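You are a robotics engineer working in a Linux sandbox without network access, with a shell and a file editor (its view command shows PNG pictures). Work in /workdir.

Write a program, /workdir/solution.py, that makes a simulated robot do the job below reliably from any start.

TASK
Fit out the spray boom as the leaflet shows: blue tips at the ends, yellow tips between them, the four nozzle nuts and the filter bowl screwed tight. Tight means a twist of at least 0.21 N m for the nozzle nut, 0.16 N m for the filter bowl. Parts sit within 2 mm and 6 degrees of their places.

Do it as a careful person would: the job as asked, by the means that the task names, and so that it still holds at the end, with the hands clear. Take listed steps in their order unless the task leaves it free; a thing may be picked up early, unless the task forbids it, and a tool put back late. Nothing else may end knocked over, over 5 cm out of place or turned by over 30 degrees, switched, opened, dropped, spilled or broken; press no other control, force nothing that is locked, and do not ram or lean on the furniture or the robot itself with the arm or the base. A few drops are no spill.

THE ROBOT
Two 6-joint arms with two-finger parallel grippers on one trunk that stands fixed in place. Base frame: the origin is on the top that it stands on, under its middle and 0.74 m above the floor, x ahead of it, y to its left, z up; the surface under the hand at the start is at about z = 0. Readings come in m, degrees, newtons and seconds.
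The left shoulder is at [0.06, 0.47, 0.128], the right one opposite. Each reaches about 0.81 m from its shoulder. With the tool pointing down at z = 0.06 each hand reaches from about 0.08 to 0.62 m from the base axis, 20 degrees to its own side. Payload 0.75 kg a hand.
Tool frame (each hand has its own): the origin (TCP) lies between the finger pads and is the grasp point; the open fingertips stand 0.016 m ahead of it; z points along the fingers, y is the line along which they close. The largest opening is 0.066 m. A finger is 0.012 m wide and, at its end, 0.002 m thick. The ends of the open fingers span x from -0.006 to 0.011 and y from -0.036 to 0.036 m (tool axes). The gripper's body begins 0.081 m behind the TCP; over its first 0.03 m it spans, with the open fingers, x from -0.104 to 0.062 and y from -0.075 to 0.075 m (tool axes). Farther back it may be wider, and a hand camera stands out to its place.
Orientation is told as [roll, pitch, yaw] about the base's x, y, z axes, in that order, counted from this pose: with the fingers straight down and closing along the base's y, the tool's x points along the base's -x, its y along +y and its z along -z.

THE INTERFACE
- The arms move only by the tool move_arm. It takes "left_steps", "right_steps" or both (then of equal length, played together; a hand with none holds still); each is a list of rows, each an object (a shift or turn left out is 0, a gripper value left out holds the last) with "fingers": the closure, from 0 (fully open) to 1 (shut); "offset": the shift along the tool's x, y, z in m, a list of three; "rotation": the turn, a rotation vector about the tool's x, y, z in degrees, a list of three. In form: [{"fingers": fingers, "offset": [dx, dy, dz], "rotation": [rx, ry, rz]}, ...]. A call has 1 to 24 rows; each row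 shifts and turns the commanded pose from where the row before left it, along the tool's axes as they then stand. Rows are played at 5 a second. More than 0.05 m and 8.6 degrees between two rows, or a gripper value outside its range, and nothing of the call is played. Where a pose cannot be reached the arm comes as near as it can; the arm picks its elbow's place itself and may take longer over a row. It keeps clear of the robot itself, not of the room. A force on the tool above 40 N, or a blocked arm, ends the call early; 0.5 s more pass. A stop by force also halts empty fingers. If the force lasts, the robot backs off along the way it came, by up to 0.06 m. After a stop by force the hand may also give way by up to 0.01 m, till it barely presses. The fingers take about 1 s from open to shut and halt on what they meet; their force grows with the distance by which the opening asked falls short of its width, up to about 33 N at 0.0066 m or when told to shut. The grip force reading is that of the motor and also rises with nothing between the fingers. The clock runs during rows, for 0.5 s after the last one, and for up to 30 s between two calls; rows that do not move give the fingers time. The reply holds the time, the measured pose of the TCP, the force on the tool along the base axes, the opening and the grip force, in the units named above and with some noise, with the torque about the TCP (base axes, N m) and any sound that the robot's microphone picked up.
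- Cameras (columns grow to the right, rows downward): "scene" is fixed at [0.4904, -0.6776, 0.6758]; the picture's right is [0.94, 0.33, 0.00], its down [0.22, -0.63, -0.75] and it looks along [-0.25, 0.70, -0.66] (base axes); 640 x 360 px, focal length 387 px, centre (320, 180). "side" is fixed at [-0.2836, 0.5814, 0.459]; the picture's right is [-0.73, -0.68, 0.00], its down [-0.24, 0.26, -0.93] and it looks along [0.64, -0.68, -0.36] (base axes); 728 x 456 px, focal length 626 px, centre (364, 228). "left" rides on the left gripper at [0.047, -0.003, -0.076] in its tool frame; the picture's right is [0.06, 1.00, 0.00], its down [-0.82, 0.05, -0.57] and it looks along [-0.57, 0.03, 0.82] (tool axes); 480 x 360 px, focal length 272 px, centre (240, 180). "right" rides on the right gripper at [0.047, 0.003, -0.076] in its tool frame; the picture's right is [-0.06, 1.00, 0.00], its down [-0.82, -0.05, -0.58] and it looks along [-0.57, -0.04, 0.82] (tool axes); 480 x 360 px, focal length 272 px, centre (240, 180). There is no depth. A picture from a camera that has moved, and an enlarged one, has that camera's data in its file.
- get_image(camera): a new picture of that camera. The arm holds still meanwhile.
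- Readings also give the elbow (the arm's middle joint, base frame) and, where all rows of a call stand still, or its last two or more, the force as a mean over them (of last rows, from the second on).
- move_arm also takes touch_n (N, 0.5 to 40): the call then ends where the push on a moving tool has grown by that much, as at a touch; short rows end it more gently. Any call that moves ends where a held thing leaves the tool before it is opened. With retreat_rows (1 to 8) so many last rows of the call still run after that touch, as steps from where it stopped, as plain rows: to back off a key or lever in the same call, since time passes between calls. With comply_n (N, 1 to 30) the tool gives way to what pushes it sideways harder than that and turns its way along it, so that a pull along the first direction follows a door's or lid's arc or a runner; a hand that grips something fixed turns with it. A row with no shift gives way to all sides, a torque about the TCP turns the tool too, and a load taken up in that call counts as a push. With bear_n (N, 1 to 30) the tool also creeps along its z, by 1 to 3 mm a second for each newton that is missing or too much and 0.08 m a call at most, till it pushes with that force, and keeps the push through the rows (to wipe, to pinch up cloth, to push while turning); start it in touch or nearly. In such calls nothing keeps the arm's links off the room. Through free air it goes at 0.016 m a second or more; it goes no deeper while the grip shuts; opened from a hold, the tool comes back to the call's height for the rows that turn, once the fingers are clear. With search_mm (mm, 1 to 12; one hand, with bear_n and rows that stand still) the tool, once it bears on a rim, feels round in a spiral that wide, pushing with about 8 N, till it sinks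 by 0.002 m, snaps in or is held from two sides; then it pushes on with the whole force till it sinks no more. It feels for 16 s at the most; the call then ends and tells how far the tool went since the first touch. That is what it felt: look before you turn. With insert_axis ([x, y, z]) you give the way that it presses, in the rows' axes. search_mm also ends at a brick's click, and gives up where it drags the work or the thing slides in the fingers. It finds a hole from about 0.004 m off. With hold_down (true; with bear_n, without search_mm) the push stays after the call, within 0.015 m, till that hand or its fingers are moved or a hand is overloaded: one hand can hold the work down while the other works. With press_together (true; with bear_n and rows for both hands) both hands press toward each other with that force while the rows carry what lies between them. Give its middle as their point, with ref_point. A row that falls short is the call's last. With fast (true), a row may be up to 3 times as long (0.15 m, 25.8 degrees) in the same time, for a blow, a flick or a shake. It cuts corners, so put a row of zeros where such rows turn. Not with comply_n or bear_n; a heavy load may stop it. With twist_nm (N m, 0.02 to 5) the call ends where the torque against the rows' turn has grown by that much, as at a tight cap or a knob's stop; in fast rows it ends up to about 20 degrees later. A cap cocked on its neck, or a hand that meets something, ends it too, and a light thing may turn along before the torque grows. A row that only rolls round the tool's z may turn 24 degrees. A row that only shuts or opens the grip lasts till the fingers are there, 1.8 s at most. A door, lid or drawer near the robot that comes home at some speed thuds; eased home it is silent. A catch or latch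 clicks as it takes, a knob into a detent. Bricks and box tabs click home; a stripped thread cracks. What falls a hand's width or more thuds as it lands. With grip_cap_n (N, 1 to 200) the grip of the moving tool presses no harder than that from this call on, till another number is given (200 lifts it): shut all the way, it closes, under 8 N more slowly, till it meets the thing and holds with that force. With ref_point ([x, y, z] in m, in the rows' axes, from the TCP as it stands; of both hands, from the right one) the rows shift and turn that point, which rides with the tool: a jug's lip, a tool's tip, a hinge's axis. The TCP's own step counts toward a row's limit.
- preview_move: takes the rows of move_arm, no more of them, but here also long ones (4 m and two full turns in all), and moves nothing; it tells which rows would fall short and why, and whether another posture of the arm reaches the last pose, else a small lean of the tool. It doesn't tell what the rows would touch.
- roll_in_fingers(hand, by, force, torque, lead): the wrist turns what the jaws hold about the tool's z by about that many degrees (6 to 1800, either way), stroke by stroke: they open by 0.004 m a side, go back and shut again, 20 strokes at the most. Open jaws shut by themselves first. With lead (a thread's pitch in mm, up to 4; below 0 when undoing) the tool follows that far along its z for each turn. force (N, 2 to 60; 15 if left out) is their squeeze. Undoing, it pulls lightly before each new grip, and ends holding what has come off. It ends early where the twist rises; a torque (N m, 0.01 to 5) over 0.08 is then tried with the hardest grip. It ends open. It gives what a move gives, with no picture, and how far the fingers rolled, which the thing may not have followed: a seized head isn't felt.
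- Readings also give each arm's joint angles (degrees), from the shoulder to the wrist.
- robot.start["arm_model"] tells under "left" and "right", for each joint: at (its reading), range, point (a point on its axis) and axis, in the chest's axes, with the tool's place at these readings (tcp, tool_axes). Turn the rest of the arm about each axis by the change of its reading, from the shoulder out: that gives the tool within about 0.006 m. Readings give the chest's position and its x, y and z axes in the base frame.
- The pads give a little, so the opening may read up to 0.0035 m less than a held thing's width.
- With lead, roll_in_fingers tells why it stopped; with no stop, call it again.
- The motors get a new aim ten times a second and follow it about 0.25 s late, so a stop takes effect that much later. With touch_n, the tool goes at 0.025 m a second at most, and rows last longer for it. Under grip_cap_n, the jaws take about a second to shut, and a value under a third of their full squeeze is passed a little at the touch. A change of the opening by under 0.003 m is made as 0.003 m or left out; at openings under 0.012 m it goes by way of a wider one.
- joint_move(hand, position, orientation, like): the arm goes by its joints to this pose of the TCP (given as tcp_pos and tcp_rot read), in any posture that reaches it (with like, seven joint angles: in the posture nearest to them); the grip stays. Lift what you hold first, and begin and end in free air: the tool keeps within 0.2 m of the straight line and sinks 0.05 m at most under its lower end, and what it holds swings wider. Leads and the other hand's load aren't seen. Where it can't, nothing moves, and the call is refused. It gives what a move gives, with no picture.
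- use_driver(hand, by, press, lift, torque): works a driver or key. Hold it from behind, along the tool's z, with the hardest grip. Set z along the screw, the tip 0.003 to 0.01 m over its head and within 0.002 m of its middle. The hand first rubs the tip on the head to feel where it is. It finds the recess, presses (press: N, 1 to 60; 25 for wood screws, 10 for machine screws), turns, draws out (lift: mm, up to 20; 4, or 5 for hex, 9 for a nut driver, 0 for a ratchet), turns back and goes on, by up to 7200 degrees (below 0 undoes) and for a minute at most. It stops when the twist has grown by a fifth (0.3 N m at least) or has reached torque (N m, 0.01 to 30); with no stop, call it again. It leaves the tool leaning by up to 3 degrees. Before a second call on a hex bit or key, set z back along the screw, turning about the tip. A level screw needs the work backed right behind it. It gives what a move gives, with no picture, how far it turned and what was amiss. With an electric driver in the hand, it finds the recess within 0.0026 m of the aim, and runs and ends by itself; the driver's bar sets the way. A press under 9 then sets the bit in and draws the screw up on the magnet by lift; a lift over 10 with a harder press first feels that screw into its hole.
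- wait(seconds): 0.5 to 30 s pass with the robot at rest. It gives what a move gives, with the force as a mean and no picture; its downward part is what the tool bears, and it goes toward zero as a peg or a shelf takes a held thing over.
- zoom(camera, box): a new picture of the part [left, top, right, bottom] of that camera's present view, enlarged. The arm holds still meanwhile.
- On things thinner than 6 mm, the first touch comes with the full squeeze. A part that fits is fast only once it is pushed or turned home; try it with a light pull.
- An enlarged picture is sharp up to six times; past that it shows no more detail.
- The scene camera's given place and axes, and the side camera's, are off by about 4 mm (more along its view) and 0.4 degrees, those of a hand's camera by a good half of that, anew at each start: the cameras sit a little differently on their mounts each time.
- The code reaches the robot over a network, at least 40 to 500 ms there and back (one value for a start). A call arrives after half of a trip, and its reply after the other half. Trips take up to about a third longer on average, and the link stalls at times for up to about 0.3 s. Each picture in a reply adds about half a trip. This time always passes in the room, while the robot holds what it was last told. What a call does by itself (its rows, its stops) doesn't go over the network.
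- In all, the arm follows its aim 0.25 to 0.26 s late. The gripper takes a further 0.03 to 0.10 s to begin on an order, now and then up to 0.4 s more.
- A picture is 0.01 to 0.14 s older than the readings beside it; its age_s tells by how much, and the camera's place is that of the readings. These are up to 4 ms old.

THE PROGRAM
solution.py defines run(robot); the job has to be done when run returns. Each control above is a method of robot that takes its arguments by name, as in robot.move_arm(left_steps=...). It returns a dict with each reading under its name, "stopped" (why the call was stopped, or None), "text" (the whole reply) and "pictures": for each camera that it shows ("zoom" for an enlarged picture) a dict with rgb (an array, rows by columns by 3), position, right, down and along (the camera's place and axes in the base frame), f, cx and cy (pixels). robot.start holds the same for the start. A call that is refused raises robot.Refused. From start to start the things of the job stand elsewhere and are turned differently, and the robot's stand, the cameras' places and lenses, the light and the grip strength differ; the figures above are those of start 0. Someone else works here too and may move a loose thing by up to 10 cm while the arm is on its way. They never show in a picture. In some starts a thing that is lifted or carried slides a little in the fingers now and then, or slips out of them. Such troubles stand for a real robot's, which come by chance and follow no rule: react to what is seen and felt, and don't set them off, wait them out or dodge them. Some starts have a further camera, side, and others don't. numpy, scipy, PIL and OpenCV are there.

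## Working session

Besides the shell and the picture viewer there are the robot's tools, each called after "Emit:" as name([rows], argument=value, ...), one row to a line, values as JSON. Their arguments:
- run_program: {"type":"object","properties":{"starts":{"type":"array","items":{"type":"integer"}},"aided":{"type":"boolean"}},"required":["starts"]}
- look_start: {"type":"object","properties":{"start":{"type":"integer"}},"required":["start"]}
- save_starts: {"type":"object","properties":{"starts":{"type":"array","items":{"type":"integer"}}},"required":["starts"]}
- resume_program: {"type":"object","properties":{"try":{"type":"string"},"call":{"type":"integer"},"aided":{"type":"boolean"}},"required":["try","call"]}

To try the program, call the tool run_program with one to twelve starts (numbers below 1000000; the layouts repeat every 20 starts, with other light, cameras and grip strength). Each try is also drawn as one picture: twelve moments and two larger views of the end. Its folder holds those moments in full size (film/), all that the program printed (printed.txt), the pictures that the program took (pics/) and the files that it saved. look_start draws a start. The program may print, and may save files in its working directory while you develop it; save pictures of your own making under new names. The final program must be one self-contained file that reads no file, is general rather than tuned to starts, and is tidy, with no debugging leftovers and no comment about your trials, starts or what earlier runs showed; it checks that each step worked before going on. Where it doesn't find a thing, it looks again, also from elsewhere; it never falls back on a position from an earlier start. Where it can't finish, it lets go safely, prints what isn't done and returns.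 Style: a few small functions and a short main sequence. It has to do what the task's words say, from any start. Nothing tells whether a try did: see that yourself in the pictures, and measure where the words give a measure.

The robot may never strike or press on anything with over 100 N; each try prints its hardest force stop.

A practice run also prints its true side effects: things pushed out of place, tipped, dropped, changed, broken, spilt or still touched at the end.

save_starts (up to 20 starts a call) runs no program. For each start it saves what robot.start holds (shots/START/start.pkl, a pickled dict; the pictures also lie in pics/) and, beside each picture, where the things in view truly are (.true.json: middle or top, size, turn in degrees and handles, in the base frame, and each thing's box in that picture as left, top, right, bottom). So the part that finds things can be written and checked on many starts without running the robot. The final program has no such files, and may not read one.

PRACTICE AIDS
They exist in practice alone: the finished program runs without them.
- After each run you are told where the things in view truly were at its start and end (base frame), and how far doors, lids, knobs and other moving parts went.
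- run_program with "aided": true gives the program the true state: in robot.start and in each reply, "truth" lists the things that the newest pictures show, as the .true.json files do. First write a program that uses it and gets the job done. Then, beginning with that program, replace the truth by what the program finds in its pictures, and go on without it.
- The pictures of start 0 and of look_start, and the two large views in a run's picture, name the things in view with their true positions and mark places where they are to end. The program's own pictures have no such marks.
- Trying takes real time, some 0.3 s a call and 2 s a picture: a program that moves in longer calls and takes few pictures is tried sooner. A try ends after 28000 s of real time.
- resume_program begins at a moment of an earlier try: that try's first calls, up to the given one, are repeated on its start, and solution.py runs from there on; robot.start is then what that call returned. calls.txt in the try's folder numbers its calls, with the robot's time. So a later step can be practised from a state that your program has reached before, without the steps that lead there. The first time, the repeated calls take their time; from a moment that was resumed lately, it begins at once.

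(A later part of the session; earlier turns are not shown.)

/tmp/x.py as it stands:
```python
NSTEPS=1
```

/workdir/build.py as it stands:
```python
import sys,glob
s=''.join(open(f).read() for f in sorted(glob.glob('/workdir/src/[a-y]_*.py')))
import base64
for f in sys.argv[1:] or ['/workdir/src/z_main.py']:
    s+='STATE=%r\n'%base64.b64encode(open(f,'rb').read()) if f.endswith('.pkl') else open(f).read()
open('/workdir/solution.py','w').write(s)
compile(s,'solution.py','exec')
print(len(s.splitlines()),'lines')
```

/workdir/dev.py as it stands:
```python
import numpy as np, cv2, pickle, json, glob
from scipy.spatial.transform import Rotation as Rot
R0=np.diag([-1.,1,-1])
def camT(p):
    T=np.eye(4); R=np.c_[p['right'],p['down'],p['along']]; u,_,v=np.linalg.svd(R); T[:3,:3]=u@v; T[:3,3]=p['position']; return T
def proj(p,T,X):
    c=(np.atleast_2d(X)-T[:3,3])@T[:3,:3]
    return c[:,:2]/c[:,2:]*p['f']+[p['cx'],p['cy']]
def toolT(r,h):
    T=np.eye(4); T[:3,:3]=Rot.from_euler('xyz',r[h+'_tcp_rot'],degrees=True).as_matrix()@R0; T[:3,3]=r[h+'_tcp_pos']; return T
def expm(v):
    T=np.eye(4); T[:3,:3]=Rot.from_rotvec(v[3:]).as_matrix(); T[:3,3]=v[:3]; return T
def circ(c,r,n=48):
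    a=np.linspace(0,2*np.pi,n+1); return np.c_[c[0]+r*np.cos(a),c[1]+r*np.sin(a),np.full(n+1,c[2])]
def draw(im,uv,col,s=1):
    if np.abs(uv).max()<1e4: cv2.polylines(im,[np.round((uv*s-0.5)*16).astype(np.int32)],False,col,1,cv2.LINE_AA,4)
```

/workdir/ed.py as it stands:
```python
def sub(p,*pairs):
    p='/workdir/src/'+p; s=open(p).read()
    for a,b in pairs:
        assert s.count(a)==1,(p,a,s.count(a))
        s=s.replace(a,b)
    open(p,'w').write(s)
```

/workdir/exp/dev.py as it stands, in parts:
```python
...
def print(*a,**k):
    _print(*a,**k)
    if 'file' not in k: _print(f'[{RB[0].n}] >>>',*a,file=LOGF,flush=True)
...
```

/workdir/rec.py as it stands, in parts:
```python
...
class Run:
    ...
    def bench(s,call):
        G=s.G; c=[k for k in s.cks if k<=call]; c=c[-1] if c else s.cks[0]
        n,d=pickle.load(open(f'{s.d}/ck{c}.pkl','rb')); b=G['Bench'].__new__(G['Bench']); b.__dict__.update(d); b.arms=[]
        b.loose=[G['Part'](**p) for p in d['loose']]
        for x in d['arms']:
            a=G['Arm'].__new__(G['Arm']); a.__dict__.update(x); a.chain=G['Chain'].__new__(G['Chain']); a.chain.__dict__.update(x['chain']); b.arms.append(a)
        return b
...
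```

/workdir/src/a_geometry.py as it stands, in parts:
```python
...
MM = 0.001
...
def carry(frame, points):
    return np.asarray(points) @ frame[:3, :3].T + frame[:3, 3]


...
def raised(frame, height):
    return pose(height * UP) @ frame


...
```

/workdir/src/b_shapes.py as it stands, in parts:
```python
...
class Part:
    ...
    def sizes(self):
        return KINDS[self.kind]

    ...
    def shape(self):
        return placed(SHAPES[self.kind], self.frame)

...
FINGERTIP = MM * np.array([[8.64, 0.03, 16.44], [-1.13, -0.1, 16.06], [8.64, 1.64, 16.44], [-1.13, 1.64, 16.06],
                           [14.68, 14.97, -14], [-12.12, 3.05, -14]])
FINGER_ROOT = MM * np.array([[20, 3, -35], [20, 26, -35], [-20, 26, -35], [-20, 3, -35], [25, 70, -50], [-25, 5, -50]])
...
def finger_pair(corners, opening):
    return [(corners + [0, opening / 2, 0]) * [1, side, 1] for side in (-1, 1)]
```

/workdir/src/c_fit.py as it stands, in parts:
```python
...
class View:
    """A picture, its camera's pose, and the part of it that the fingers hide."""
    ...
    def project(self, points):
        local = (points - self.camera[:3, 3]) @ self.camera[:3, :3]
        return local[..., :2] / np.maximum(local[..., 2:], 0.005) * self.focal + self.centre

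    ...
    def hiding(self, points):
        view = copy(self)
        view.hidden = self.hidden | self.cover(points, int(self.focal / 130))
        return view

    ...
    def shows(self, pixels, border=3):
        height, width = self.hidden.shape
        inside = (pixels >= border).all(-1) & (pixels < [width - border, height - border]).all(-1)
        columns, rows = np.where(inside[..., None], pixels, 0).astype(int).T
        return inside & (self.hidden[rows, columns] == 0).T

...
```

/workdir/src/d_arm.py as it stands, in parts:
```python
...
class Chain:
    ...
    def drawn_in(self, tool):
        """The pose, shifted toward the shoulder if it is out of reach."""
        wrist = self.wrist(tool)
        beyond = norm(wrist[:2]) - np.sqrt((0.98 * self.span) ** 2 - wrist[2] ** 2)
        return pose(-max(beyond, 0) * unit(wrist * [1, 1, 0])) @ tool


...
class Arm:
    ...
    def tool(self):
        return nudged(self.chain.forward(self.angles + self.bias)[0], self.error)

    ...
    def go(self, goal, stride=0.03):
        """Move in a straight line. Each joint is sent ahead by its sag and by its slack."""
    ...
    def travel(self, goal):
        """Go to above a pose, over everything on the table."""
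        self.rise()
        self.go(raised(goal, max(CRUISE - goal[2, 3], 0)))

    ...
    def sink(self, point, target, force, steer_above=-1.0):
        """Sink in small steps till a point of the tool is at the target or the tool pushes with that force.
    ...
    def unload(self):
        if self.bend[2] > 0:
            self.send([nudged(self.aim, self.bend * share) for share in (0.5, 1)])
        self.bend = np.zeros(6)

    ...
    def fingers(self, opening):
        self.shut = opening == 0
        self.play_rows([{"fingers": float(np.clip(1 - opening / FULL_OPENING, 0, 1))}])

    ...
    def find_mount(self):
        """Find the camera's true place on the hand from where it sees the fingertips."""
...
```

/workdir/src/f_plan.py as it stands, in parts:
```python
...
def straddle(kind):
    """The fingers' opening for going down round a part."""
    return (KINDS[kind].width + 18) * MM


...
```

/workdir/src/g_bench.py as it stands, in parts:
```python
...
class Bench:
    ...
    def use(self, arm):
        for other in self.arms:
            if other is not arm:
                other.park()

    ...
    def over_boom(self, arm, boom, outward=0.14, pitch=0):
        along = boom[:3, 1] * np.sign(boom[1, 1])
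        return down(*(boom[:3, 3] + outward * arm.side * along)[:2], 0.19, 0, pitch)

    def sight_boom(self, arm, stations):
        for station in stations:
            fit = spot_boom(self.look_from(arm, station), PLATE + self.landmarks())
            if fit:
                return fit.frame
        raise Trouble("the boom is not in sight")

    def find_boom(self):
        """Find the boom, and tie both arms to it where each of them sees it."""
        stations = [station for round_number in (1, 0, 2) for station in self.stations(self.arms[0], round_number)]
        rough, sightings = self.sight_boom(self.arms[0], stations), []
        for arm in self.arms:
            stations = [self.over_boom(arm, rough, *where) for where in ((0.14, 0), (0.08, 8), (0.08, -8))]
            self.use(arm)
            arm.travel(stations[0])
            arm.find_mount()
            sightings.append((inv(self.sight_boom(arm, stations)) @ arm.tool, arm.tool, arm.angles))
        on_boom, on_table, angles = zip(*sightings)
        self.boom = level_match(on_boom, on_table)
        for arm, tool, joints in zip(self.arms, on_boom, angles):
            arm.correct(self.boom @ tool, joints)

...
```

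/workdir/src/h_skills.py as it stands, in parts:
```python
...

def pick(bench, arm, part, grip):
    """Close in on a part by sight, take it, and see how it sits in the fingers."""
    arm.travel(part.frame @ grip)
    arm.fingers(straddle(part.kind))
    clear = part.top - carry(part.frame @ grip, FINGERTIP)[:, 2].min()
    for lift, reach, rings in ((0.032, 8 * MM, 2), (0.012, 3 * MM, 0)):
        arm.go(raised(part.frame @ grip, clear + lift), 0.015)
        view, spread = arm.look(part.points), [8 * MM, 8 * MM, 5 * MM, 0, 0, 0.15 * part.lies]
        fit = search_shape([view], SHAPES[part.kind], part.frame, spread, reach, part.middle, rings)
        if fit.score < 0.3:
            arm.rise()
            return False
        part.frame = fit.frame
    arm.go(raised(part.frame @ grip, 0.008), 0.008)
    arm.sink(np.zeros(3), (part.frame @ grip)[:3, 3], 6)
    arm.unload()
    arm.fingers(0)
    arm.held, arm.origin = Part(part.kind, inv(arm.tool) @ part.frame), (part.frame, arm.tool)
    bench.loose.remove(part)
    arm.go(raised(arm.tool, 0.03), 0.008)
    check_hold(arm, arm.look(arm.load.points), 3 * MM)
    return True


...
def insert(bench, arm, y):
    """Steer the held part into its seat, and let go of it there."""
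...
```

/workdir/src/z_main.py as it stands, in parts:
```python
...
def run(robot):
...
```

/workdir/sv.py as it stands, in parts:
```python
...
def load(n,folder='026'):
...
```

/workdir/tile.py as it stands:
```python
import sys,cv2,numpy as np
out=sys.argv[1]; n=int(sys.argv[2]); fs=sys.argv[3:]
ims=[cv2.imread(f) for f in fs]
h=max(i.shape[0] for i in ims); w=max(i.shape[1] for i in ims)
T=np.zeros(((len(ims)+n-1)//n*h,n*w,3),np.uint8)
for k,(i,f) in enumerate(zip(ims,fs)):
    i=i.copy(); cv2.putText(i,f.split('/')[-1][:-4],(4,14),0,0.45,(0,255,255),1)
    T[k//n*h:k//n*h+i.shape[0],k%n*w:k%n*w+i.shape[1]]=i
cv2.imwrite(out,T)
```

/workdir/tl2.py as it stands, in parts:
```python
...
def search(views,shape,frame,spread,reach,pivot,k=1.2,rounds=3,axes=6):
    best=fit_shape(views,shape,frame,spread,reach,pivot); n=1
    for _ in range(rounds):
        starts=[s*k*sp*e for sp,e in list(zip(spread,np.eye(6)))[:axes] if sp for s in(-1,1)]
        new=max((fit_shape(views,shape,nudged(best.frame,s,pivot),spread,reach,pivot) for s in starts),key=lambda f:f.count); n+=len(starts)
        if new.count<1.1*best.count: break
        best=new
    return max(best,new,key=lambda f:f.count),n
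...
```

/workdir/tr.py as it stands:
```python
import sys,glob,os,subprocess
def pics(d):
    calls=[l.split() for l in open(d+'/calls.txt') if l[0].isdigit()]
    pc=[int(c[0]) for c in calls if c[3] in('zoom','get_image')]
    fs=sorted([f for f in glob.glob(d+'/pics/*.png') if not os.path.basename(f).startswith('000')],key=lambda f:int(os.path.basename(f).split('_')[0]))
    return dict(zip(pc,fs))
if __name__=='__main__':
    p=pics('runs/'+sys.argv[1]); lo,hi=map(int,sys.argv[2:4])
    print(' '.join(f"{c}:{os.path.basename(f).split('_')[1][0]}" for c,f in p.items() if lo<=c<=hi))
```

View /workdir/v/a.png

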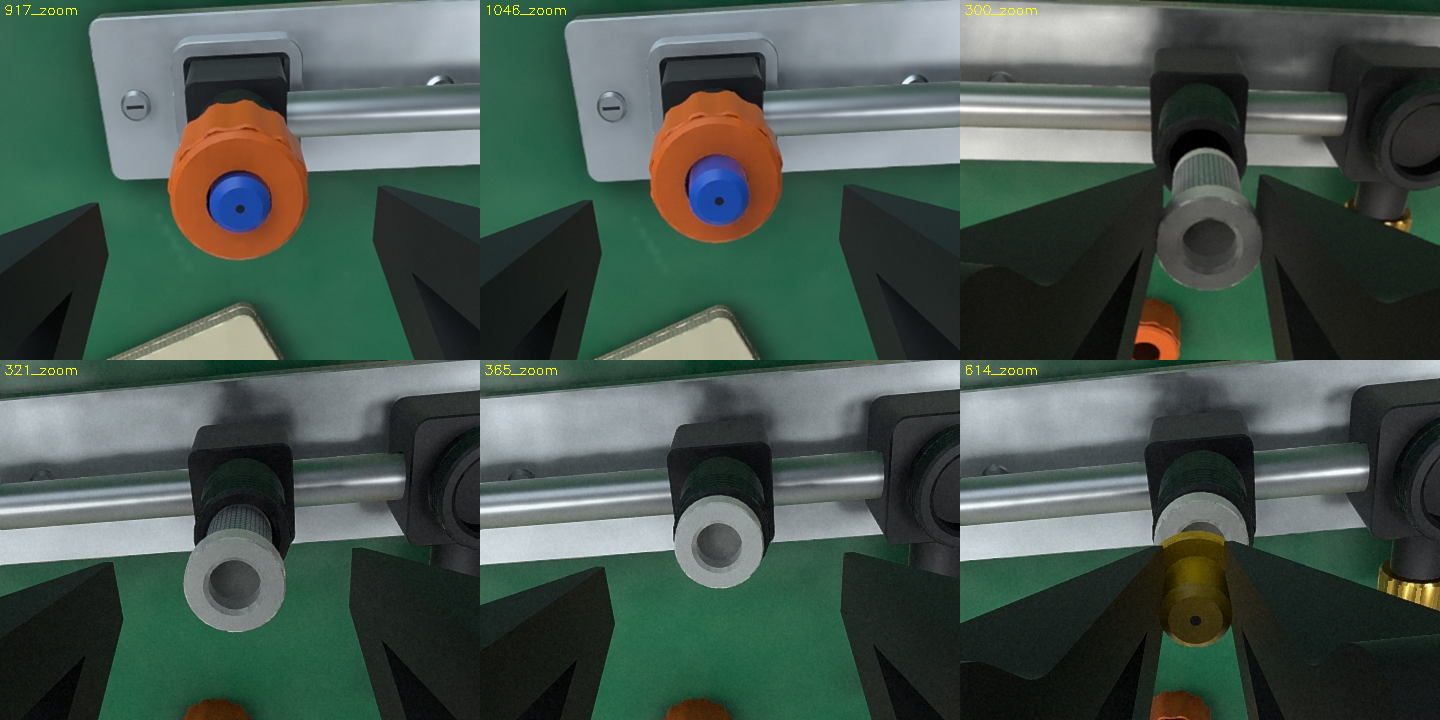

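View /workdir/v/b.png

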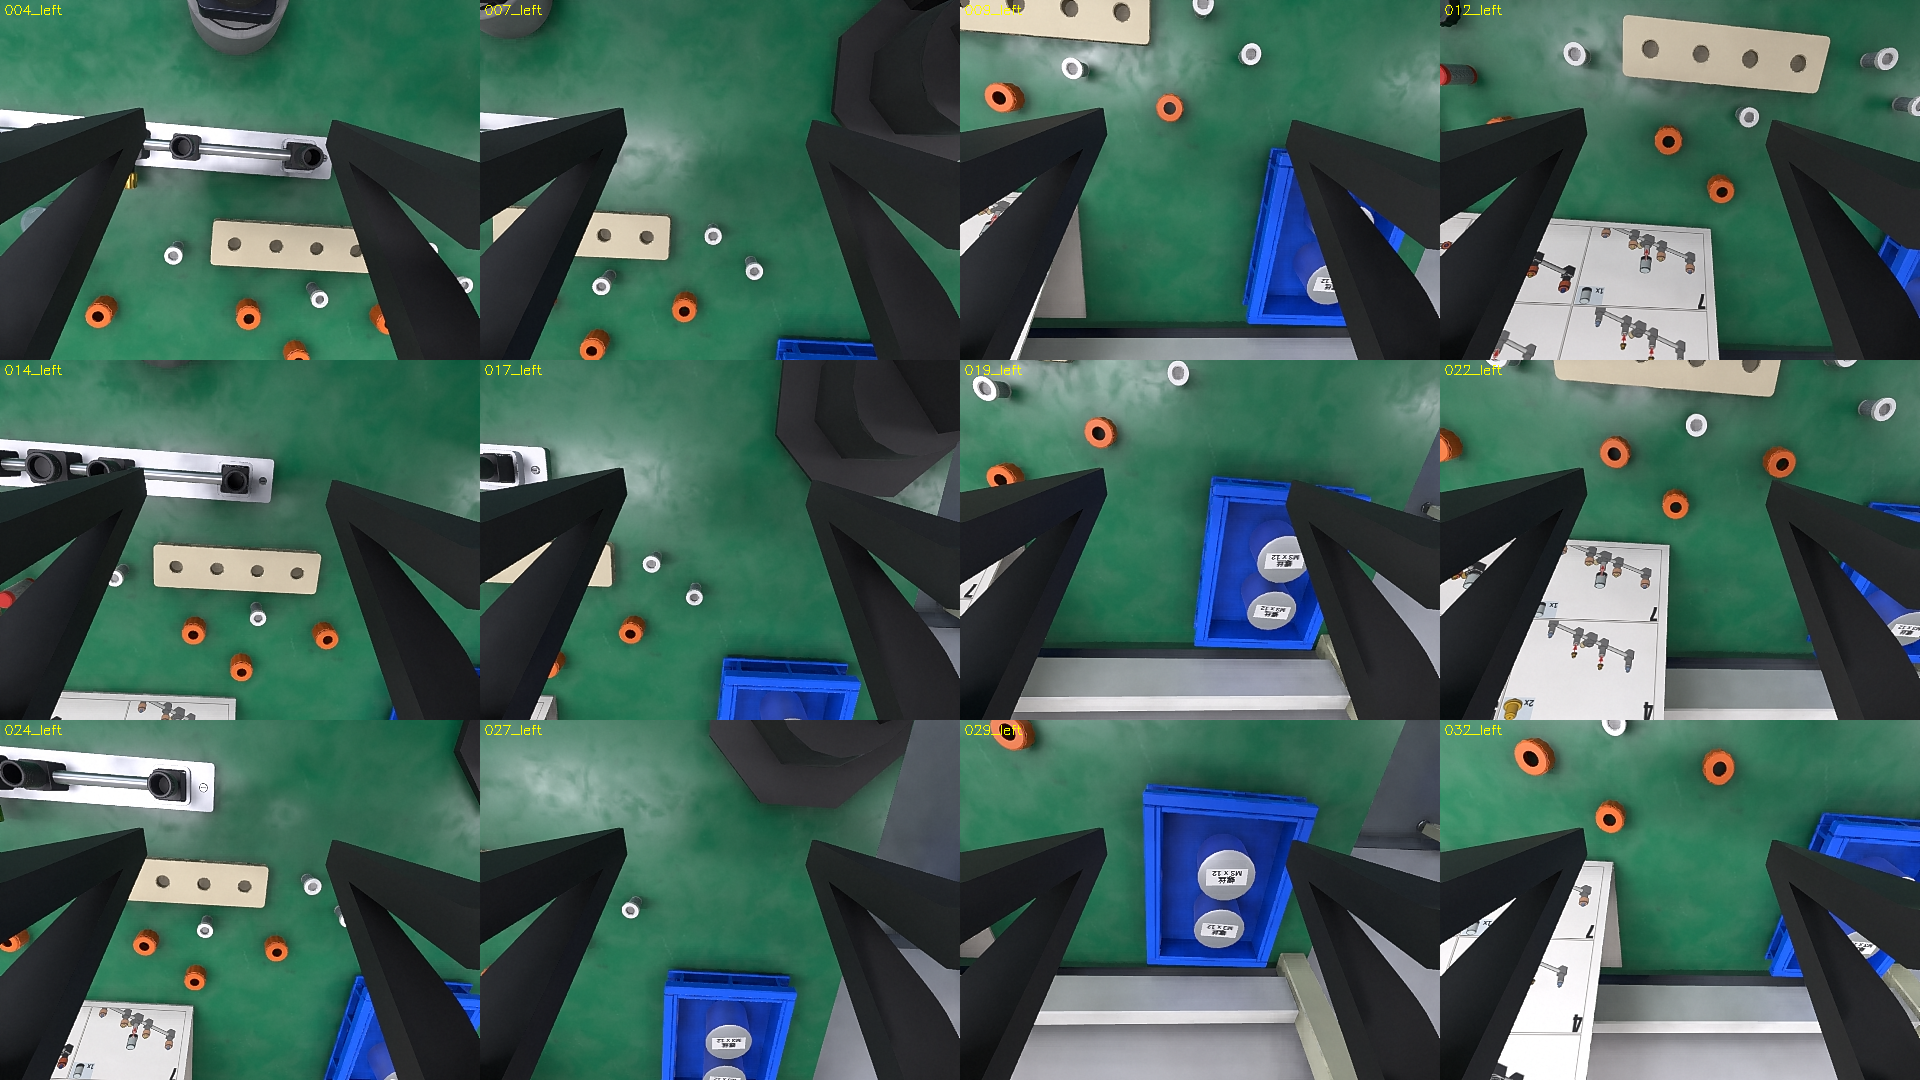

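```bash
cd /workdir; python3 - <<'E'
from ed import sub
sub('g_bench.py',("""    def sight_boom(self, arm, stations):
        for station in stations:
""","""    def sight_boom(self, looks):
        for arm, station in looks:
"""),("""        stations = [station for round_number in (1, 0, 2) for station in self.stations(self.arms[0], round_number)]
        rough, sightings = self.sight_boom(self.arms[0], stations), []
        for arm in self.arms:
            stations = [self.over_boom(arm, rough, *where) for where in ((0.14, 0), (0.08, 8), (0.08, -8))]
            self.use(arm)
            arm.travel(stations[0])
            arm.find_mount()
            sightings.append((inv(self.sight_boom(arm, stations)) @ arm.tool, arm.tool, arm.angles))
""","""        rough = self.sight_boom((arm, self.stations(arm, round_number)[n])
                                for n in (0, 3, 1) for round_number in (1, 0, 2) for arm in self.arms)
        sightings = []
        for arm in self.arms:
            self.use(arm)
            arm.travel(self.over_boom(arm, rough))
            arm.find_mount()
            seen = self.sight_boom((arm, self.over_boom(arm, rough, *where)) for where in ((0.14, 0), (0.08, 8), (0.08, -8)))
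            sightings.append((inv(seen) @ arm.tool, arm.tool, arm.angles))
"""))
E
cat > tu.py <<'E'
from tl import *
r=Run('runs/034_start271',G); b=r.bench(81)
P=np.array([[[x,y,.027] for y in np.arange(-.24,.25,.02)] for x in np.arange(.1,.39,.02)])
count=np.zeros(P.shape[:2],int); first=np.zeros(P.shape[:2],int); k=0
for n in (0,3,1):
  for rn in (1,0,2):
    for arm in b.arms:
        k+=1; st=b.stations(arm,rn)[n]; T=arm.chain.drawn_in(st)
        v=View(arm.first_picture,T@arm.mount,arm.gains)
        for c in finger_pair(np.vstack([FINGERTIP,FINGER_ROOT]),.066): v=v.hiding(carry(T,c))
        v.hidden=cv2.dilate(v.hidden,np.ones((31,31),np.uint8))
        ok=v.shows(v.project(P.reshape(-1,3)),40).reshape(count.shape); count+=ok; first[(first==0)&ok]=k
print(count); print(first)
E
python3 tu.py; python3 - <<'E'
import sys; sys.path.insert(0,'/workdir')
from tr import *
import json
d='/workdir/runs/037_start308'; p=pics(d); cs=sorted(p)
# surveys show as runs of plain pictures
runs=[]; 
for c in cs:
    if 'zoom' not in p[c]:
        if runs and runs[-1][-1]==cs[cs.index(c)-1]: runs[-1].append(c)
        else: runs.append([c])
print([r for r in runs if len(r)>5])
E
```

```text
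[[3 3 4 3 3 2 3 3 3 4 4 5 4 5 4 4 3 3 3 2 3 3 4 3 3]
 [5 3 3 3 3 3 4 4 4 4 6 6 4 5 5 4 4 4 4 3 3 4 4 4 5]
 [4 3 3 3 2 2 2 2 3 3 5 5 4 5 5 3 3 2 2 2 2 3 3 3 4]
 [4 3 3 3 3 2 2 2 3 4 5 5 4 5 5 4 3 2 2 2 2 3 3 3 4]
 [2 2 2 2 3 2 2 3 3 3 4 3 2 3 3 3 3 3 2 2 3 3 2 2 2]
 [2 2 2 2 3 2 2 3 2 3 3 3 2 3 3 3 2 3 2 2 3 2 2 2 2]
 [2 3 2 2 3 2 2 3 2 3 3 3 4 3 3 3 2 3 2 2 3 2 2 3 2]
 [2 4 3 4 4 4 4 4 5 5 5 5 6 5 4 4 5 4 4 4 4 4 3 4 3]
 [4 4 3 4 4 5 5 5 6 5 5 5 6 5 5 5 6 5 5 5 4 4 3 4 4]
 [5 5 6 5 5 6 6 6 7 6 6 6 6 7 6 6 7 6 6 6 5 5 5 5 5]
 [4 4 5 4 4 6 7 6 7 7 6 7 8 7 6 7 7 6 6 6 4 4 5 4 5]
 [5 4 5 4 4 5 6 6 7 7 6 7 8 7 6 7 7 6 6 5 4 4 6 5 5]
 [3 4 4 3 4 4 5 5 6 6 5 4 6 4 4 5 6 5 5 4 4 4 4 4 3]
 [3 4 4 4 4 4 5 5 5 5 6 5 6 4 6 5 5 5 5 4 4 4 4 4 3]
 [3 3 3 4 3 3 5 4 4 5 6 6 6 6 6 5 5 5 4 3 3 3 3 3 3]]
[[ 4  4  1  4  4  4  3  3  2  1  1  1  1  1  1  1  1  3  3  3  3  3  2  3  3]
 [ 4  6  6  6  4  4  3  3  2  2  1  1  1  1  1  1  1  3  3  3  3  5  5  3  3]
 [ 6  6  6  6  4  4  4  4  2  2  1  1  1  1  1  1  1  3  3  3  3  5  5  5  5]
 [ 6  6  6  6  4  4  4  4  2  1  1  1  1  1  1  1  1  3  3  3  5  5  5  5  5]
 [14  6  6  6  4  4  4  2  2  1  1  1  1  1  1  1  1  1  3  3  3  5  5  5 13]
 [14  6  6  6  4  4  4  2  2  1  1  1  1  1  1  1  1  1  3  3  3  5  5  5 13]
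 [14  6  6  6  4  4  4  2  2  1  1  1  1  1  1  1  1  1  3  3  3  5  5  5 13]
 [14  6  6  4  4  4  2  2  1  1  1  1  1  1  1  1  1  1  1  3  3  3  5  5  7]
 [ 6  6  6  4  4  4  2  2  1  1  1  1  1  1  1  1  1  1  1  3  3  3  5  5  5]
 [ 6  6  4  4  4  4  2  2  1  1  1  1  1  1  1  1  1  1  1  3  3  3  5  5  5]
 [ 6  6  4  4  4  2  2  1  1  1  1  1  1  1  1  1  1  1  1  1  3  3  3  5  5]
 [ 6  6  4  4  4  2  2  1  1  1  1  1  1  1  1  1  1  1  1  1  3  3  3  5  5]
 [ 6  4  4  4  4  4  4  4  4  4  3  3  3  3  3  3  3  3  3  3  3  3  3  3  5]
 [ 6  4  4  4  4  4  4  4  4  4  3  3  3  3  3  3  3  3  3  3  3  3  3  3  5]
 [ 6  6  6  6  6  6  4  4  4  4  3  3  3  3  3  3  3  3  5  5  5  5  5  5  5]]
[[18, 23, 25, 27, 29, 31, 36, 38, 40, 42, 44, 46], [523, 525, 527, 529, 531, 537, 539, 541, 543, 545, 549]]
```

```bash
cd /workdir; python3 tr.py 037_start308 440 600; sed -n 495,524p runs/037_start308/calls.txt | tr '\n' ';'; python3 - <<'E'
from tr import *
import json,numpy as np
p=pics('runs/037_start308'); cs=[c for c in p if 470<=c<=523][-6:]
for c in cs:
    j=json.load(open(p[c][:-4]+'.json')); print(c,p[c][-14:],np.round(j['position'],3),np.round(j['along'],2))
subprocess.run(['python3','tile.py','v/a.png','3']+[p[c] for c in cs])
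E
```

```text
444:l 448:z 450:z 458:z 462:l 468:l 469:z 483:l 484:z 490:r 494:z 496:z 523:l 525:l 527:l 529:l 531:l 537:r 539:r 541:r 543:r 545:r 549:r 550:z 554:r 558:z 560:z 570:z 574:r 580:r 581:z 595:r 596:z 600:r
495 626.6 s move_arm;496 626.7 s zoom;497 628.0 s move_arm;498 628.8 s move_arm;499 629.7 s move_arm;500 630.5 s move_arm;501 631.3 s move_arm;502 632.1 s move_arm;503 633.1 s move_arm;504 634.2 s move_arm;505 637.0 s move_arm;506 637.8 s move_arm;507 640.6 s move_arm;508 642.0 s move_arm;509 642.9 s move_arm;510 643.7 s move_arm;511 644.7 s move_arm;512 645.5 s move_arm;513 646.3 s move_arm;514 647.1 s move_arm;515 648.1 s move_arm;516 649.1 s move_arm;517 651.1 s move_arm;518 653.4 s move_arm;519 656.4 s move_arm;520 661.8 s move_arm;521 663.6 s move_arm;522 665.1 s move_arm;523 665.2 s get_image;524 669.5 s move_arm;483 s/527_left.png [0.103 0.12  0.196] [ 0.58  0.05 -0.81]
484 s/528_zoom.png [0.103 0.12  0.196] [ 0.58  0.05 -0.81]
490 /535_right.png [ 0.284 -0.287  0.232] [ 0.54 -0.07 -0.84]
494 s/539_zoom.png [ 0.282 -0.288  0.144] [ 0.54 -0.07 -0.84]
496 s/541_zoom.png [ 0.285 -0.29   0.126] [ 0.54 -0.07 -0.84]
523 s/569_left.png [0.102 0.08  0.266] [ 0.6   0.06 -0.8 ]
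```

View /workdir/v/a.png

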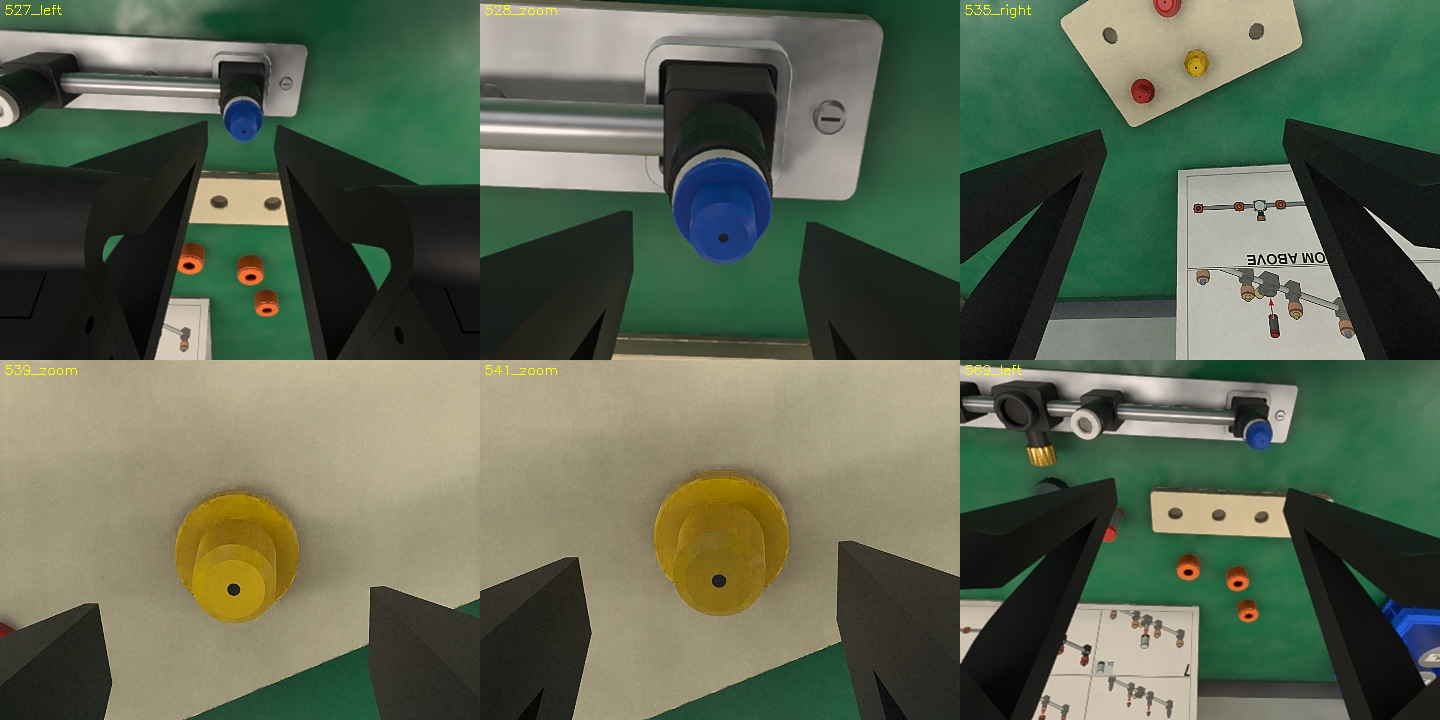

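```bash
cd /workdir; cat > solution.py <<'E'
def run(robot):
    def show(tag, r):
        print(tag, r["right_tcp_pos"], r["right_wrist_force"], r["right_width"], r["right_gripper_force"], r["stopped"] if "stopped" in r else "")
    show("before grip", robot.start)
    show("shut", robot.move_arm(right_steps=[{"fingers": 1.0}]))
    for k in range(6):
        show("lift", robot.move_arm(right_steps=[{"offset": [0, 0, -0.003]}]))
E
```

```text
(no output)
```

Emit:
resume_program(try="037_start308", call=502, aided=true)

```text
start 308: the program ran to its end; ended at 638 s after 7 calls; force stops 0; side effects: nb tip2 is still touched; picture: runs/038_start308/film.png
truly, at the start (base frame, m): tip strainer middle [0.212, 0.297, 0.015], turned 116.0 degrees; blue spray tip middle [0.307, -0.352, 0.016], turned -68.0 degrees; tip strainer middle [0.394, 0.253, 0.015], turned 97.0 degrees; yellow spray tip middle [0.271, -0.263, 0.016], turned -68.0 degrees; tip strainer middle [0.334, -0.142, 0.015], turned -105.0 degrees; yellow spray tip middle [0.329, -0.291, 0.016], turned -66.0 degrees; tip strainer middle [0.39, -0.115, 0.015], turned 127.0 degrees; blue spray tip middle [0.311, -0.246, 0.016], turned -70.0 degrees; line filter middle [0.272, -0.001, 0.021], turned 119.0 degrees; nozzle nut middle [0.427, 0.175, 0.01], turned -95.0 degrees; nozzle nut middle [0.36, 0.151, 0.01], turned -105.0 degrees; nozzle nut middle [0.343, 0.085, 0.01], turned -105.0 degrees; nozzle nut middle [0.308, -0.072, 0.01], turned -108.0 degrees; filter bowl middle [0.247, -0.064, 0.025], turned -73.0 degrees; strainer board middle [0.26, 0.14, 0.007], turned -90.0 degrees; leaflet middle [0.525, -0.108, 0.133], turned -90.0 degrees
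truly, at the end (base frame, m): tip strainer middle [0.156, 0.13, 0.058], turned 112.0 degrees; blue spray tip middle [0.155, -0.229, 0.079], turned -69.0 degrees; tip strainer middle [0.155, 0.01, 0.058], turned 97.0 degrees; yellow spray tip middle [0.27, -0.265, 0.016], turned -67.0 degrees; tip strainer middle [0.155, -0.229, 0.058], turned -108.0 degrees; yellow spray tip middle [0.329, -0.294, 0.025], turned -56.0 degrees; tip strainer middle [0.155, -0.109, 0.058], turned 171.0 degrees; blue spray tip middle [0.155, 0.131, 0.079], turned -83.0 degrees; line filter middle [0.272, -0.001, 0.021], turned 119.0 degrees; nozzle nut middle [0.427, 0.175, 0.01], turned -95.0 degrees; nozzle nut middle [0.36, 0.151, 0.01], turned -105.0 degrees; nozzle nut middle [0.343, 0.085, 0.01], turned -105.0 degrees; nozzle nut middle [0.308, -0.072, 0.01], turned -108.0 degrees; filter bowl middle [0.247, -0.064, 0.025], turned -73.0 degrees; tip board middle [0.309, -0.301, 0.005], turned -68.0 degrees; red spray tip middle [0.289, -0.31, 0.016], turned -71.0 degrees
before grip [0.3286, -0.2956, 0.0288] [-1.5, -1.0, 4.7] 0.03 0.0 None
shut [0.3286, -0.2957, 0.0283] [-3.6, -2.4, 2.0] 0.0175 32.5 None
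lift [0.3278, -0.2961, 0.0282] [-4.0, -0.9, -1.7] 0.0175 32.7 None
lift [0.3262, -0.2967, 0.0286] [-2.2, -1.0, -6.2] 0.0175 33.2 None
lift [0.3269, -0.297, 0.031] [-1.2, -0.9, -6.6] 0.0106 33.5 None
lift [0.3262, -0.2973, 0.0323] [-0.8, -0.4, -8.1] 0.0106 33.3 None
lift [0.3264, -0.2971, 0.0351] [0.0, 0.9, -6.8] 0.0106 32.8 None
lift [0.3269, -0.2969, 0.0384] [0.6, 1.2, -8.7] 0.0106 33.2 None
```

```bash
cd /workdir; python3 build.py
```

```text
1304 lines
```

```bash
cd /workdir; wc -l solution.py; python3 - <<'E'
import re,glob,numpy as np,collections
Z=collections.defaultdict(list); W=collections.defaultdict(list); EST=[]
for d in sorted(glob.glob('/workdir/runs/03[24]_*')):
    first=False
    for l in open(d+'/log.txt'):
        m=re.search(r' plan (strainer|blue tip|yellow tip|nut|filter|bowl) .*tilt (\d+)',l)
        if m: kind=m[1].split()[-1]; tilt=int(m[2]); first=True
        m=re.search(r'hold \[(.*?)\].* w([\d.]+)',l)
        if m and first:
            first=False; W[kind,tilt>45].append(float(m[2]))
            if tilt<45: Z[kind].append(float(m[1].split()[2]))
for k,v in Z.items(): print(k,len(v),'hold z',np.percentile(v,[0,5,25,50,75,95,100]).round(1))
for k,v in W.items(): print(k,len(v),'opening',min(v),max(v))
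E
```

```text
1304 solution.py
strainer 115 hold z [32.3 32.7 34.1 34.7 35.4 36.1 36.8]
tip 124 hold z [20.5 21.8 24.2 24.8 25.3 26.1 26.6]
nut 127 hold z [17.  18.7 19.8 20.6 21.1 22.1 23.2]
filter 22 hold z [39.9 40.7 41.1 42.  42.9 43.5 44.1]
bowl 22 hold z [41.4 41.8 43.5 44.5 45.  45.8 46. ]
('strainer', False) 115 opening 16.4 18.0
('tip', False) 124 opening 10.3 17.5
('nut', False) 127 opening 27.4 28.1
('filter', False) 22 opening 16.2 16.8
('bowl', True) 14 opening 31.9 32.5
('bowl', False) 22 opening 31.9 32.4
('strainer', True) 12 opening 0.0 16.8
('filter', True) 2 opening 16.4 16.4
('tip', True) 2 opening 10.5 17.4
```

```bash
cd /workdir; python3 - <<'E'
from ed import sub
sub('h_skills.py',("""def pick(bench, arm, part, grip):
""","""def grasp(arm, tool):
    arm.go(raised(tool, 0.008), 0.008)
    arm.sink(np.zeros(3), tool[:3, 3], 6)
    arm.unload()
    arm.fingers(0)


def pick(bench, arm, part, grip):
"""),("""    arm.go(raised(part.frame @ grip, 0.008), 0.008)
    arm.sink(np.zeros(3), (part.frame @ grip)[:3, 3], 6)
    arm.unload()
    arm.fingers(0)
    arm.held,""","""    grasp(arm, part.frame @ grip)
    if arm.opening > (part.sizes.width + 3) * MM and not part.lies:
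        # The fingers have caught a flange, so the part stands higher than it seemed.
        arm.fingers(straddle(part.kind))
        part.frame = raised(part.frame, 3 * MM)
        grasp(arm, part.frame @ grip)
    arm.held,"""))
E
python3 - <<'E'
import re,glob
for d in sorted(glob.glob('/workdir/runs/03[24]_*')):
    first=False
    for l in open(d+'/log.txt'):
        m=re.search(r'\[(\d+)\] ===== put',l)
        if m: ck=m[1]
        m=re.search(r' plan (.*?) (left|right) .*tilt (\d+)',l)
        if m: kind=m[1]; tilt=int(m[3]); first=True
        m=re.search(r'hold \[(.*?)\].* w([\d.]+)',l)
        if m and first:
            first=False
            if 'tip' in kind and tilt<45 and (float(m[2])>14 or float(m[1].split()[2])<22.5): print(d[-12:],ck,kind,m[1],m[2])
E
```

```text
032_start240 502 blue tip  1.6  0.  22.  17.5
032_start247 503 blue tip  0.5 -0.  21.5 17.5
032_start248 416 blue tip  1.4 -0.1 21.4 17.5
032_start250 923 yellow tip  1.7 -0.1 22.9 17.5
032_start255 760 yellow tip  1.9  0.  22.3 17.5
032_start256 488 blue tip  1.9 -0.2 21.4 17.5
034_start262 355 blue tip  0.7  0.2 20.5 17.3
034_start264 641 yellow tip -9.6 -0.  21.8 10.5
034_start274 450 blue tip  0.7 -0.  21.6 17.5
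034_start274 589 yellow tip  0.6 -0.1 21.4 17.5
```

```bash
cd /workdir; echo "NSTEPS=2" > /tmp/x.py; python3 build.py src/z_main.py exp/dev.py runs/034_start262/ck355.pkl /tmp/x.py
```

```text
1424 lines
```

Emit:
resume_program(try="034_start262", call=355, aided=true)

```text
start 262: the program ran to its end; ended at 771 s after 120 calls; force stops 0; side effects: none; picture: runs/039_start262/film.png
truly, at the start (base frame, m): tip strainer middle [0.228, -0.073, 0.015], turned -14.0 degrees; blue spray tip middle [0.193, -0.322, 0.016], turned -90.0 degrees; tip strainer middle [0.249, 0.353, 0.015], turned 64.0 degrees; yellow spray tip middle [0.192, -0.226, 0.016], turned -90.0 degrees; tip strainer middle [0.35, 0.004, 0.015], turned -31.0 degrees; yellow spray tip middle [0.236, -0.274, 0.016], turned -88.0 degrees; tip strainer middle [0.275, -0.048, 0.015], turned 8.0 degrees; blue spray tip middle [0.236, -0.226, 0.016], turned -92.0 degrees; line filter middle [0.234, -0.009, 0.021], turned -66.0 degrees; nozzle nut middle [0.303, 0.274, 0.01], turned -15.0 degrees; nozzle nut middle [0.282, 0.143, 0.01], turned 41.0 degrees; nozzle nut middle [0.295, 0.091, 0.01], turned -90.0 degrees; nozzle nut middle [0.343, -0.047, 0.01], turned -1.0 degrees; filter bowl middle [0.295, -0.125, 0.018], turned 142.0 degrees; leaflet middle [0.486, -0.034, 0.133], turned -88.0 degrees; strainer board middle [0.21, 0.14, 0.007], turned -90.0 degrees
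truly, at the end (base frame, m): tip strainer middle [0.105, -0.23, 0.058], turned -22.0 degrees; blue spray tip middle [0.193, -0.322, 0.016], turned -90.0 degrees; tip strainer middle [0.106, 0.13, 0.058], turned 64.0 degrees; yellow spray tip middle [0.192, -0.226, 0.016], turned -90.0 degrees; tip strainer middle [0.105, 0.009, 0.058], turned 20.0 degrees; yellow spray tip middle [0.236, -0.274, 0.016], turned -88.0 degrees; tip strainer middle [0.105, -0.11, 0.058], turned 17.0 degrees; blue spray tip middle [0.104, -0.229, 0.079], turned -78.0 degrees; line filter middle [0.234, -0.009, 0.021], turned -66.0 degrees; nozzle nut middle [0.303, 0.274, 0.01], turned -15.0 degrees; nozzle nut middle [0.282, 0.143, 0.01], turned 41.0 degrees; nozzle nut middle [0.295, 0.091, 0.01], turned -90.0 degrees; nozzle nut middle [0.343, -0.047, 0.01], turned -1.0 degrees; filter bowl middle [0.295, -0.125, 0.018], turned 142.0 degrees; red spray tip middle [0.237, -0.322, 0.016], turned -90.0 degrees; screw tin middle [0.413, 0.464, 0.032], turned -87.0 degrees
Setback: the blue tip is not in the fingers as it should be
The boom is fitted out.
```

```bash
cd /workdir; python3 build.py; grep -v TEXT runs/039_start262/log.txt | cut -c1-190
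```

```text
1313 lines
[355] ===== put blue tip -180 clock 0
[355]  plan blue tip right 0.2 [ 238.2 -218.5   21.3] tilt 0 merit 0.82 -15/0/0
[361]  plan blue tip right 0.0 [ 240.1 -227.6   19.4] tilt 0 merit 0.90 0/0/0
[365]    fit pick [-1.   1.9  0.1] [0. 0. 0.] 1.00 89 d0 [ 239.1 -225.7    3.5] truth [ 236. -226.] foot 6 tilt 0
[367]    fit pick [ 0.2  0.1 -0.4] [0. 0. 0.] 0.91 86 d1 [ 239.3 -225.6    3. ] truth [ 236. -226.] foot 6 tilt 0
[373]    sink 37.2->28.8 (to 29.0) off [-0.3  0.4] F 5.0->6.2 lim 6 bend -0.7 steps 5 -0/-0/0
[382]    sink 42.9->42.1 (to 32.0) off [-0.3 -0.9] F -8.6->4.9 lim 6 bend 8.7 steps 6 -0/-0/0
[386]    hold [ 0.   0.2 36.4] axis [-0.3  0.4] refit [2.6 0.1 1. ] [-1.9 -0.1] 0.17/5 0.30/11 w0.0 d2 est [ 239.4 -225.3   35.1] 0.2 truth [ 236. -226.] foot 6 tilt 0
[386] >>> Setback: the blue tip is not in the fingers as it should be
[415] survey 12 blue tip 248,-229 0.89; blue tip 201,-317 0.82; bowl 286,-108 0.79 t92; filter 235,-2 0.78; nut 276,143 0.94; nut 289,280 0.94; nut 299,92 0.94; nut 348,-35 0.93; red tip 244
[415] ===== put blue tip -180 clock 664.6
[416]    go missed [ 114.2 -229.8  160. ] 0/0/0 [1.2 8.1 4.3] [-0.9  0.4 -0.2]
[419]    fit localise [-7.4  0.7  1.1] [-0.9 -1.1  0.4] 0.91 116 d3
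[420]    fit localise [ 0.  -0.1  0.2] [-0.1  0.2 -0.1] 0.87 131 d4 d5
[420]   height blue tip [-0.6  0.1 67.1] 0.07 share 0.00 False d6 truth [ 193. -322.] foot 6 tilt 0
[420]  plan blue tip right 0.2 [ 200.7 -317.1   21.1] tilt 0 merit 0.82 -30/0/0
[424]  plan blue tip right 0.1 [ 247.6 -229.4   20.7] tilt 0 merit 0.89 -15/0/0
[426]  plan blue tip right 0.0 [ 245.5 -228.2   19.1] tilt 0 merit 0.90 0/0/0
[430]    fit pick [ 1.8 -0.3 -1. ] [0. 0. 0.] 1.00 90 d7 [ 247.3 -228.5    2.2] truth [ 236. -226.] foot 6 tilt 0
[432]    fit pick [ 0.2 -0.4  0.1] [0. 0. 0.] 0.95 90 d8 [ 247.6 -228.8    2.3] truth [ 236. -226.] foot 6 tilt 0
[439]    sink 37.1->28.5 (to 28.3) off [0.9 0.5] F 6.0->5.2 lim 6 bend 0.7 steps 6 -0/-0/-0
[443]    hold [ 1.  -0.1 23.6] axis [-0.3  0.2] refit [ 0.1  1.  -2.2] [-0.   0.1] 0.12/7 1.00/57 w10.8 d9 est [ 246.4 -228.6   35.6] 0.2 truth [ 236. -226.] foot 37 tilt 1
[447]    fit localise [-0.6  0.5 -0.6] [-0.1 -0.2  0.1] 0.87 137 d10
[453]    sink 89.7->82.0 (to 82.0) off [-0.7  0.6] F 5.5->6.1 lim 6 bend -0.5 steps 5 -0/-0/0
[455]    hold [ 1.  -0.1 23.6] axis [-0.3  0.2] refit [-0.1  0.  -0.1] [0.4 0.1] 1.00/47 1.00/47 w10.8 d11 est [ 113.5 -229.3   81.8] 0.2 truth [ 103. -229.] foot 83 tilt 1
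[455]    fit localise [-0.2  0.4  0.7] [-0.2 -0.2 -0.1] 0.84 161 d12 d13
[455]    offset [-0.6  0.2 81.1] tilt 0.2
[467]    sink 81.1->67.0 (to 65.0) off [1.  0.1] F 6.1->20.4 lim 12 bend 2.4 steps 12 0/0/0
[469] ===== secure blue tip -180 clock 757.4
[471]    fit localise [-0.8 -0.1 -0.6] [ 0.2 -0.5  0.1] 0.77 80 d14
[472]    fit localise [ 0.2 -0.1  0.1] [-0.   0.2 -0.1] 0.82 136 d15 d16
[472]   height blue tip [ 0.5  0.5 67.9] 1.00 share 0.98 True d17 truth [ 104. -229.] foot 69 tilt 1
[475] >>> The boom is fitted out.
[475] end 770.7
```

```bash
cd /workdir; python3 - <<'E'
from ed import sub
sub('h_skills.py',("""        part.frame = raised(part.frame, 3 * MM)
        grasp(arm, part.frame @ grip)
""","""        part.frame = raised(part.frame, 3 * MM)
        arm.go(raised(part.frame @ grip, clear + 0.02), 0.008)
        grasp(arm, part.frame @ grip)
"""))
E
sed -n '/^def grasp/,/^def let_go/p' src/h_skills.py; echo "NSTEPS=2" > /tmp/x.py; python3 build.py src/z_main.py exp/dev.py runs/034_start262/ck355.pkl /tmp/x.py
```

```text
def grasp(arm, tool):
    arm.go(raised(tool, 0.008), 0.008)
    arm.sink(np.zeros(3), tool[:3, 3], 6)
    arm.unload()
    arm.fingers(0)


def pick(bench, arm, part, grip):
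    """Close in on a part by sight, take it, and see how it sits in the fingers."""
    arm.travel(part.frame @ grip)
    arm.fingers(straddle(part.kind))
    clear = part.top - carry(part.frame @ grip, FINGERTIP)[:, 2].min()
    for lift, reach, rings in ((0.032, 8 * MM, 2), (0.012, 3 * MM, 0)):
        arm.go(raised(part.frame @ grip, clear + lift), 0.015)
        view, spread = arm.look(part.points), [8 * MM, 8 * MM, 5 * MM, 0, 0, 0.15 * part.lies]
        fit = search_shape([view], SHAPES[part.kind], part.frame, spread, reach, part.middle, rings)
        if fit.score < 0.3:
            arm.rise()
            return False
        part.frame = fit.frame
    grasp(arm, part.frame @ grip)
    if arm.opening > (part.sizes.width + 3) * MM and not part.lies:
        # The fingers have caught a flange, so the part stands higher than it seemed.
        arm.fingers(straddle(part.kind))
        part.frame = raised(part.frame, 3 * MM)
        arm.go(raised(part.frame @ grip, clear + 0.02), 0.008)
        grasp(arm, part.frame @ grip)
    arm.held, arm.origin = Part(part.kind, inv(arm.tool) @ part.frame), (part.frame, arm.tool)
    bench.loose.remove(part)
    arm.go(raised(arm.tool, 0.03), 0.008)
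    check_hold(arm, arm.look(arm.load.points), 3 * MM)
    return True


def let_go(arm):
1425 lines
```

Emit:
resume_program(try="034_start262", call=355, aided=true)

```text
start 262: the program ran to its end; ended at 627 s after 53 calls; force stops 0; side effects: none; picture: runs/040_start262/film.png
truly, at the start (base frame, m): tip strainer middle [0.228, -0.073, 0.015], turned -14.0 degrees; blue spray tip middle [0.193, -0.322, 0.016], turned -90.0 degrees; tip strainer middle [0.249, 0.353, 0.015], turned 64.0 degrees; yellow spray tip middle [0.192, -0.226, 0.016], turned -90.0 degrees; tip strainer middle [0.35, 0.004, 0.015], turned -31.0 degrees; yellow spray tip middle [0.236, -0.274, 0.016], turned -88.0 degrees; tip strainer middle [0.275, -0.048, 0.015], turned 8.0 degrees; blue spray tip middle [0.236, -0.226, 0.016], turned -92.0 degrees; line filter middle [0.234, -0.009, 0.021], turned -66.0 degrees; nozzle nut middle [0.303, 0.274, 0.01], turned -15.0 degrees; nozzle nut middle [0.282, 0.143, 0.01], turned 41.0 degrees; nozzle nut middle [0.295, 0.091, 0.01], turned -90.0 degrees; nozzle nut middle [0.343, -0.047, 0.01], turned -1.0 degrees; filter bowl middle [0.295, -0.125, 0.018], turned 142.0 degrees; leaflet middle [0.486, -0.034, 0.133], turned -88.0 degrees; strainer board middle [0.21, 0.14, 0.007], turned -90.0 degrees
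truly, at the end (base frame, m): tip strainer middle [0.105, -0.229, 0.058], turned -21.0 degrees; blue spray tip middle [0.193, -0.322, 0.016], turned -90.0 degrees; tip strainer middle [0.106, 0.13, 0.058], turned 64.0 degrees; yellow spray tip middle [0.192, -0.226, 0.016], turned -90.0 degrees; tip strainer middle [0.105, 0.01, 0.058], turned 20.0 degrees; yellow spray tip middle [0.236, -0.274, 0.016], turned -88.0 degrees; tip strainer middle [0.105, -0.109, 0.058], turned 17.0 degrees; blue spray tip middle [0.104, -0.229, 0.079], turned -93.0 degrees; line filter middle [0.234, -0.009, 0.021], turned -66.0 degrees; nozzle nut middle [0.303, 0.274, 0.01], turned -15.0 degrees; nozzle nut middle [0.282, 0.143, 0.01], turned 41.0 degrees; nozzle nut middle [0.295, 0.091, 0.01], turned -90.0 degrees; nozzle nut middle [0.343, -0.047, 0.01], turned -1.0 degrees; filter bowl middle [0.295, -0.125, 0.018], turned 142.0 degrees; red spray tip middle [0.237, -0.322, 0.016], turned -90.0 degrees; screw tin middle [0.413, 0.464, 0.032], turned -87.0 degrees
The boom is fitted out.
```

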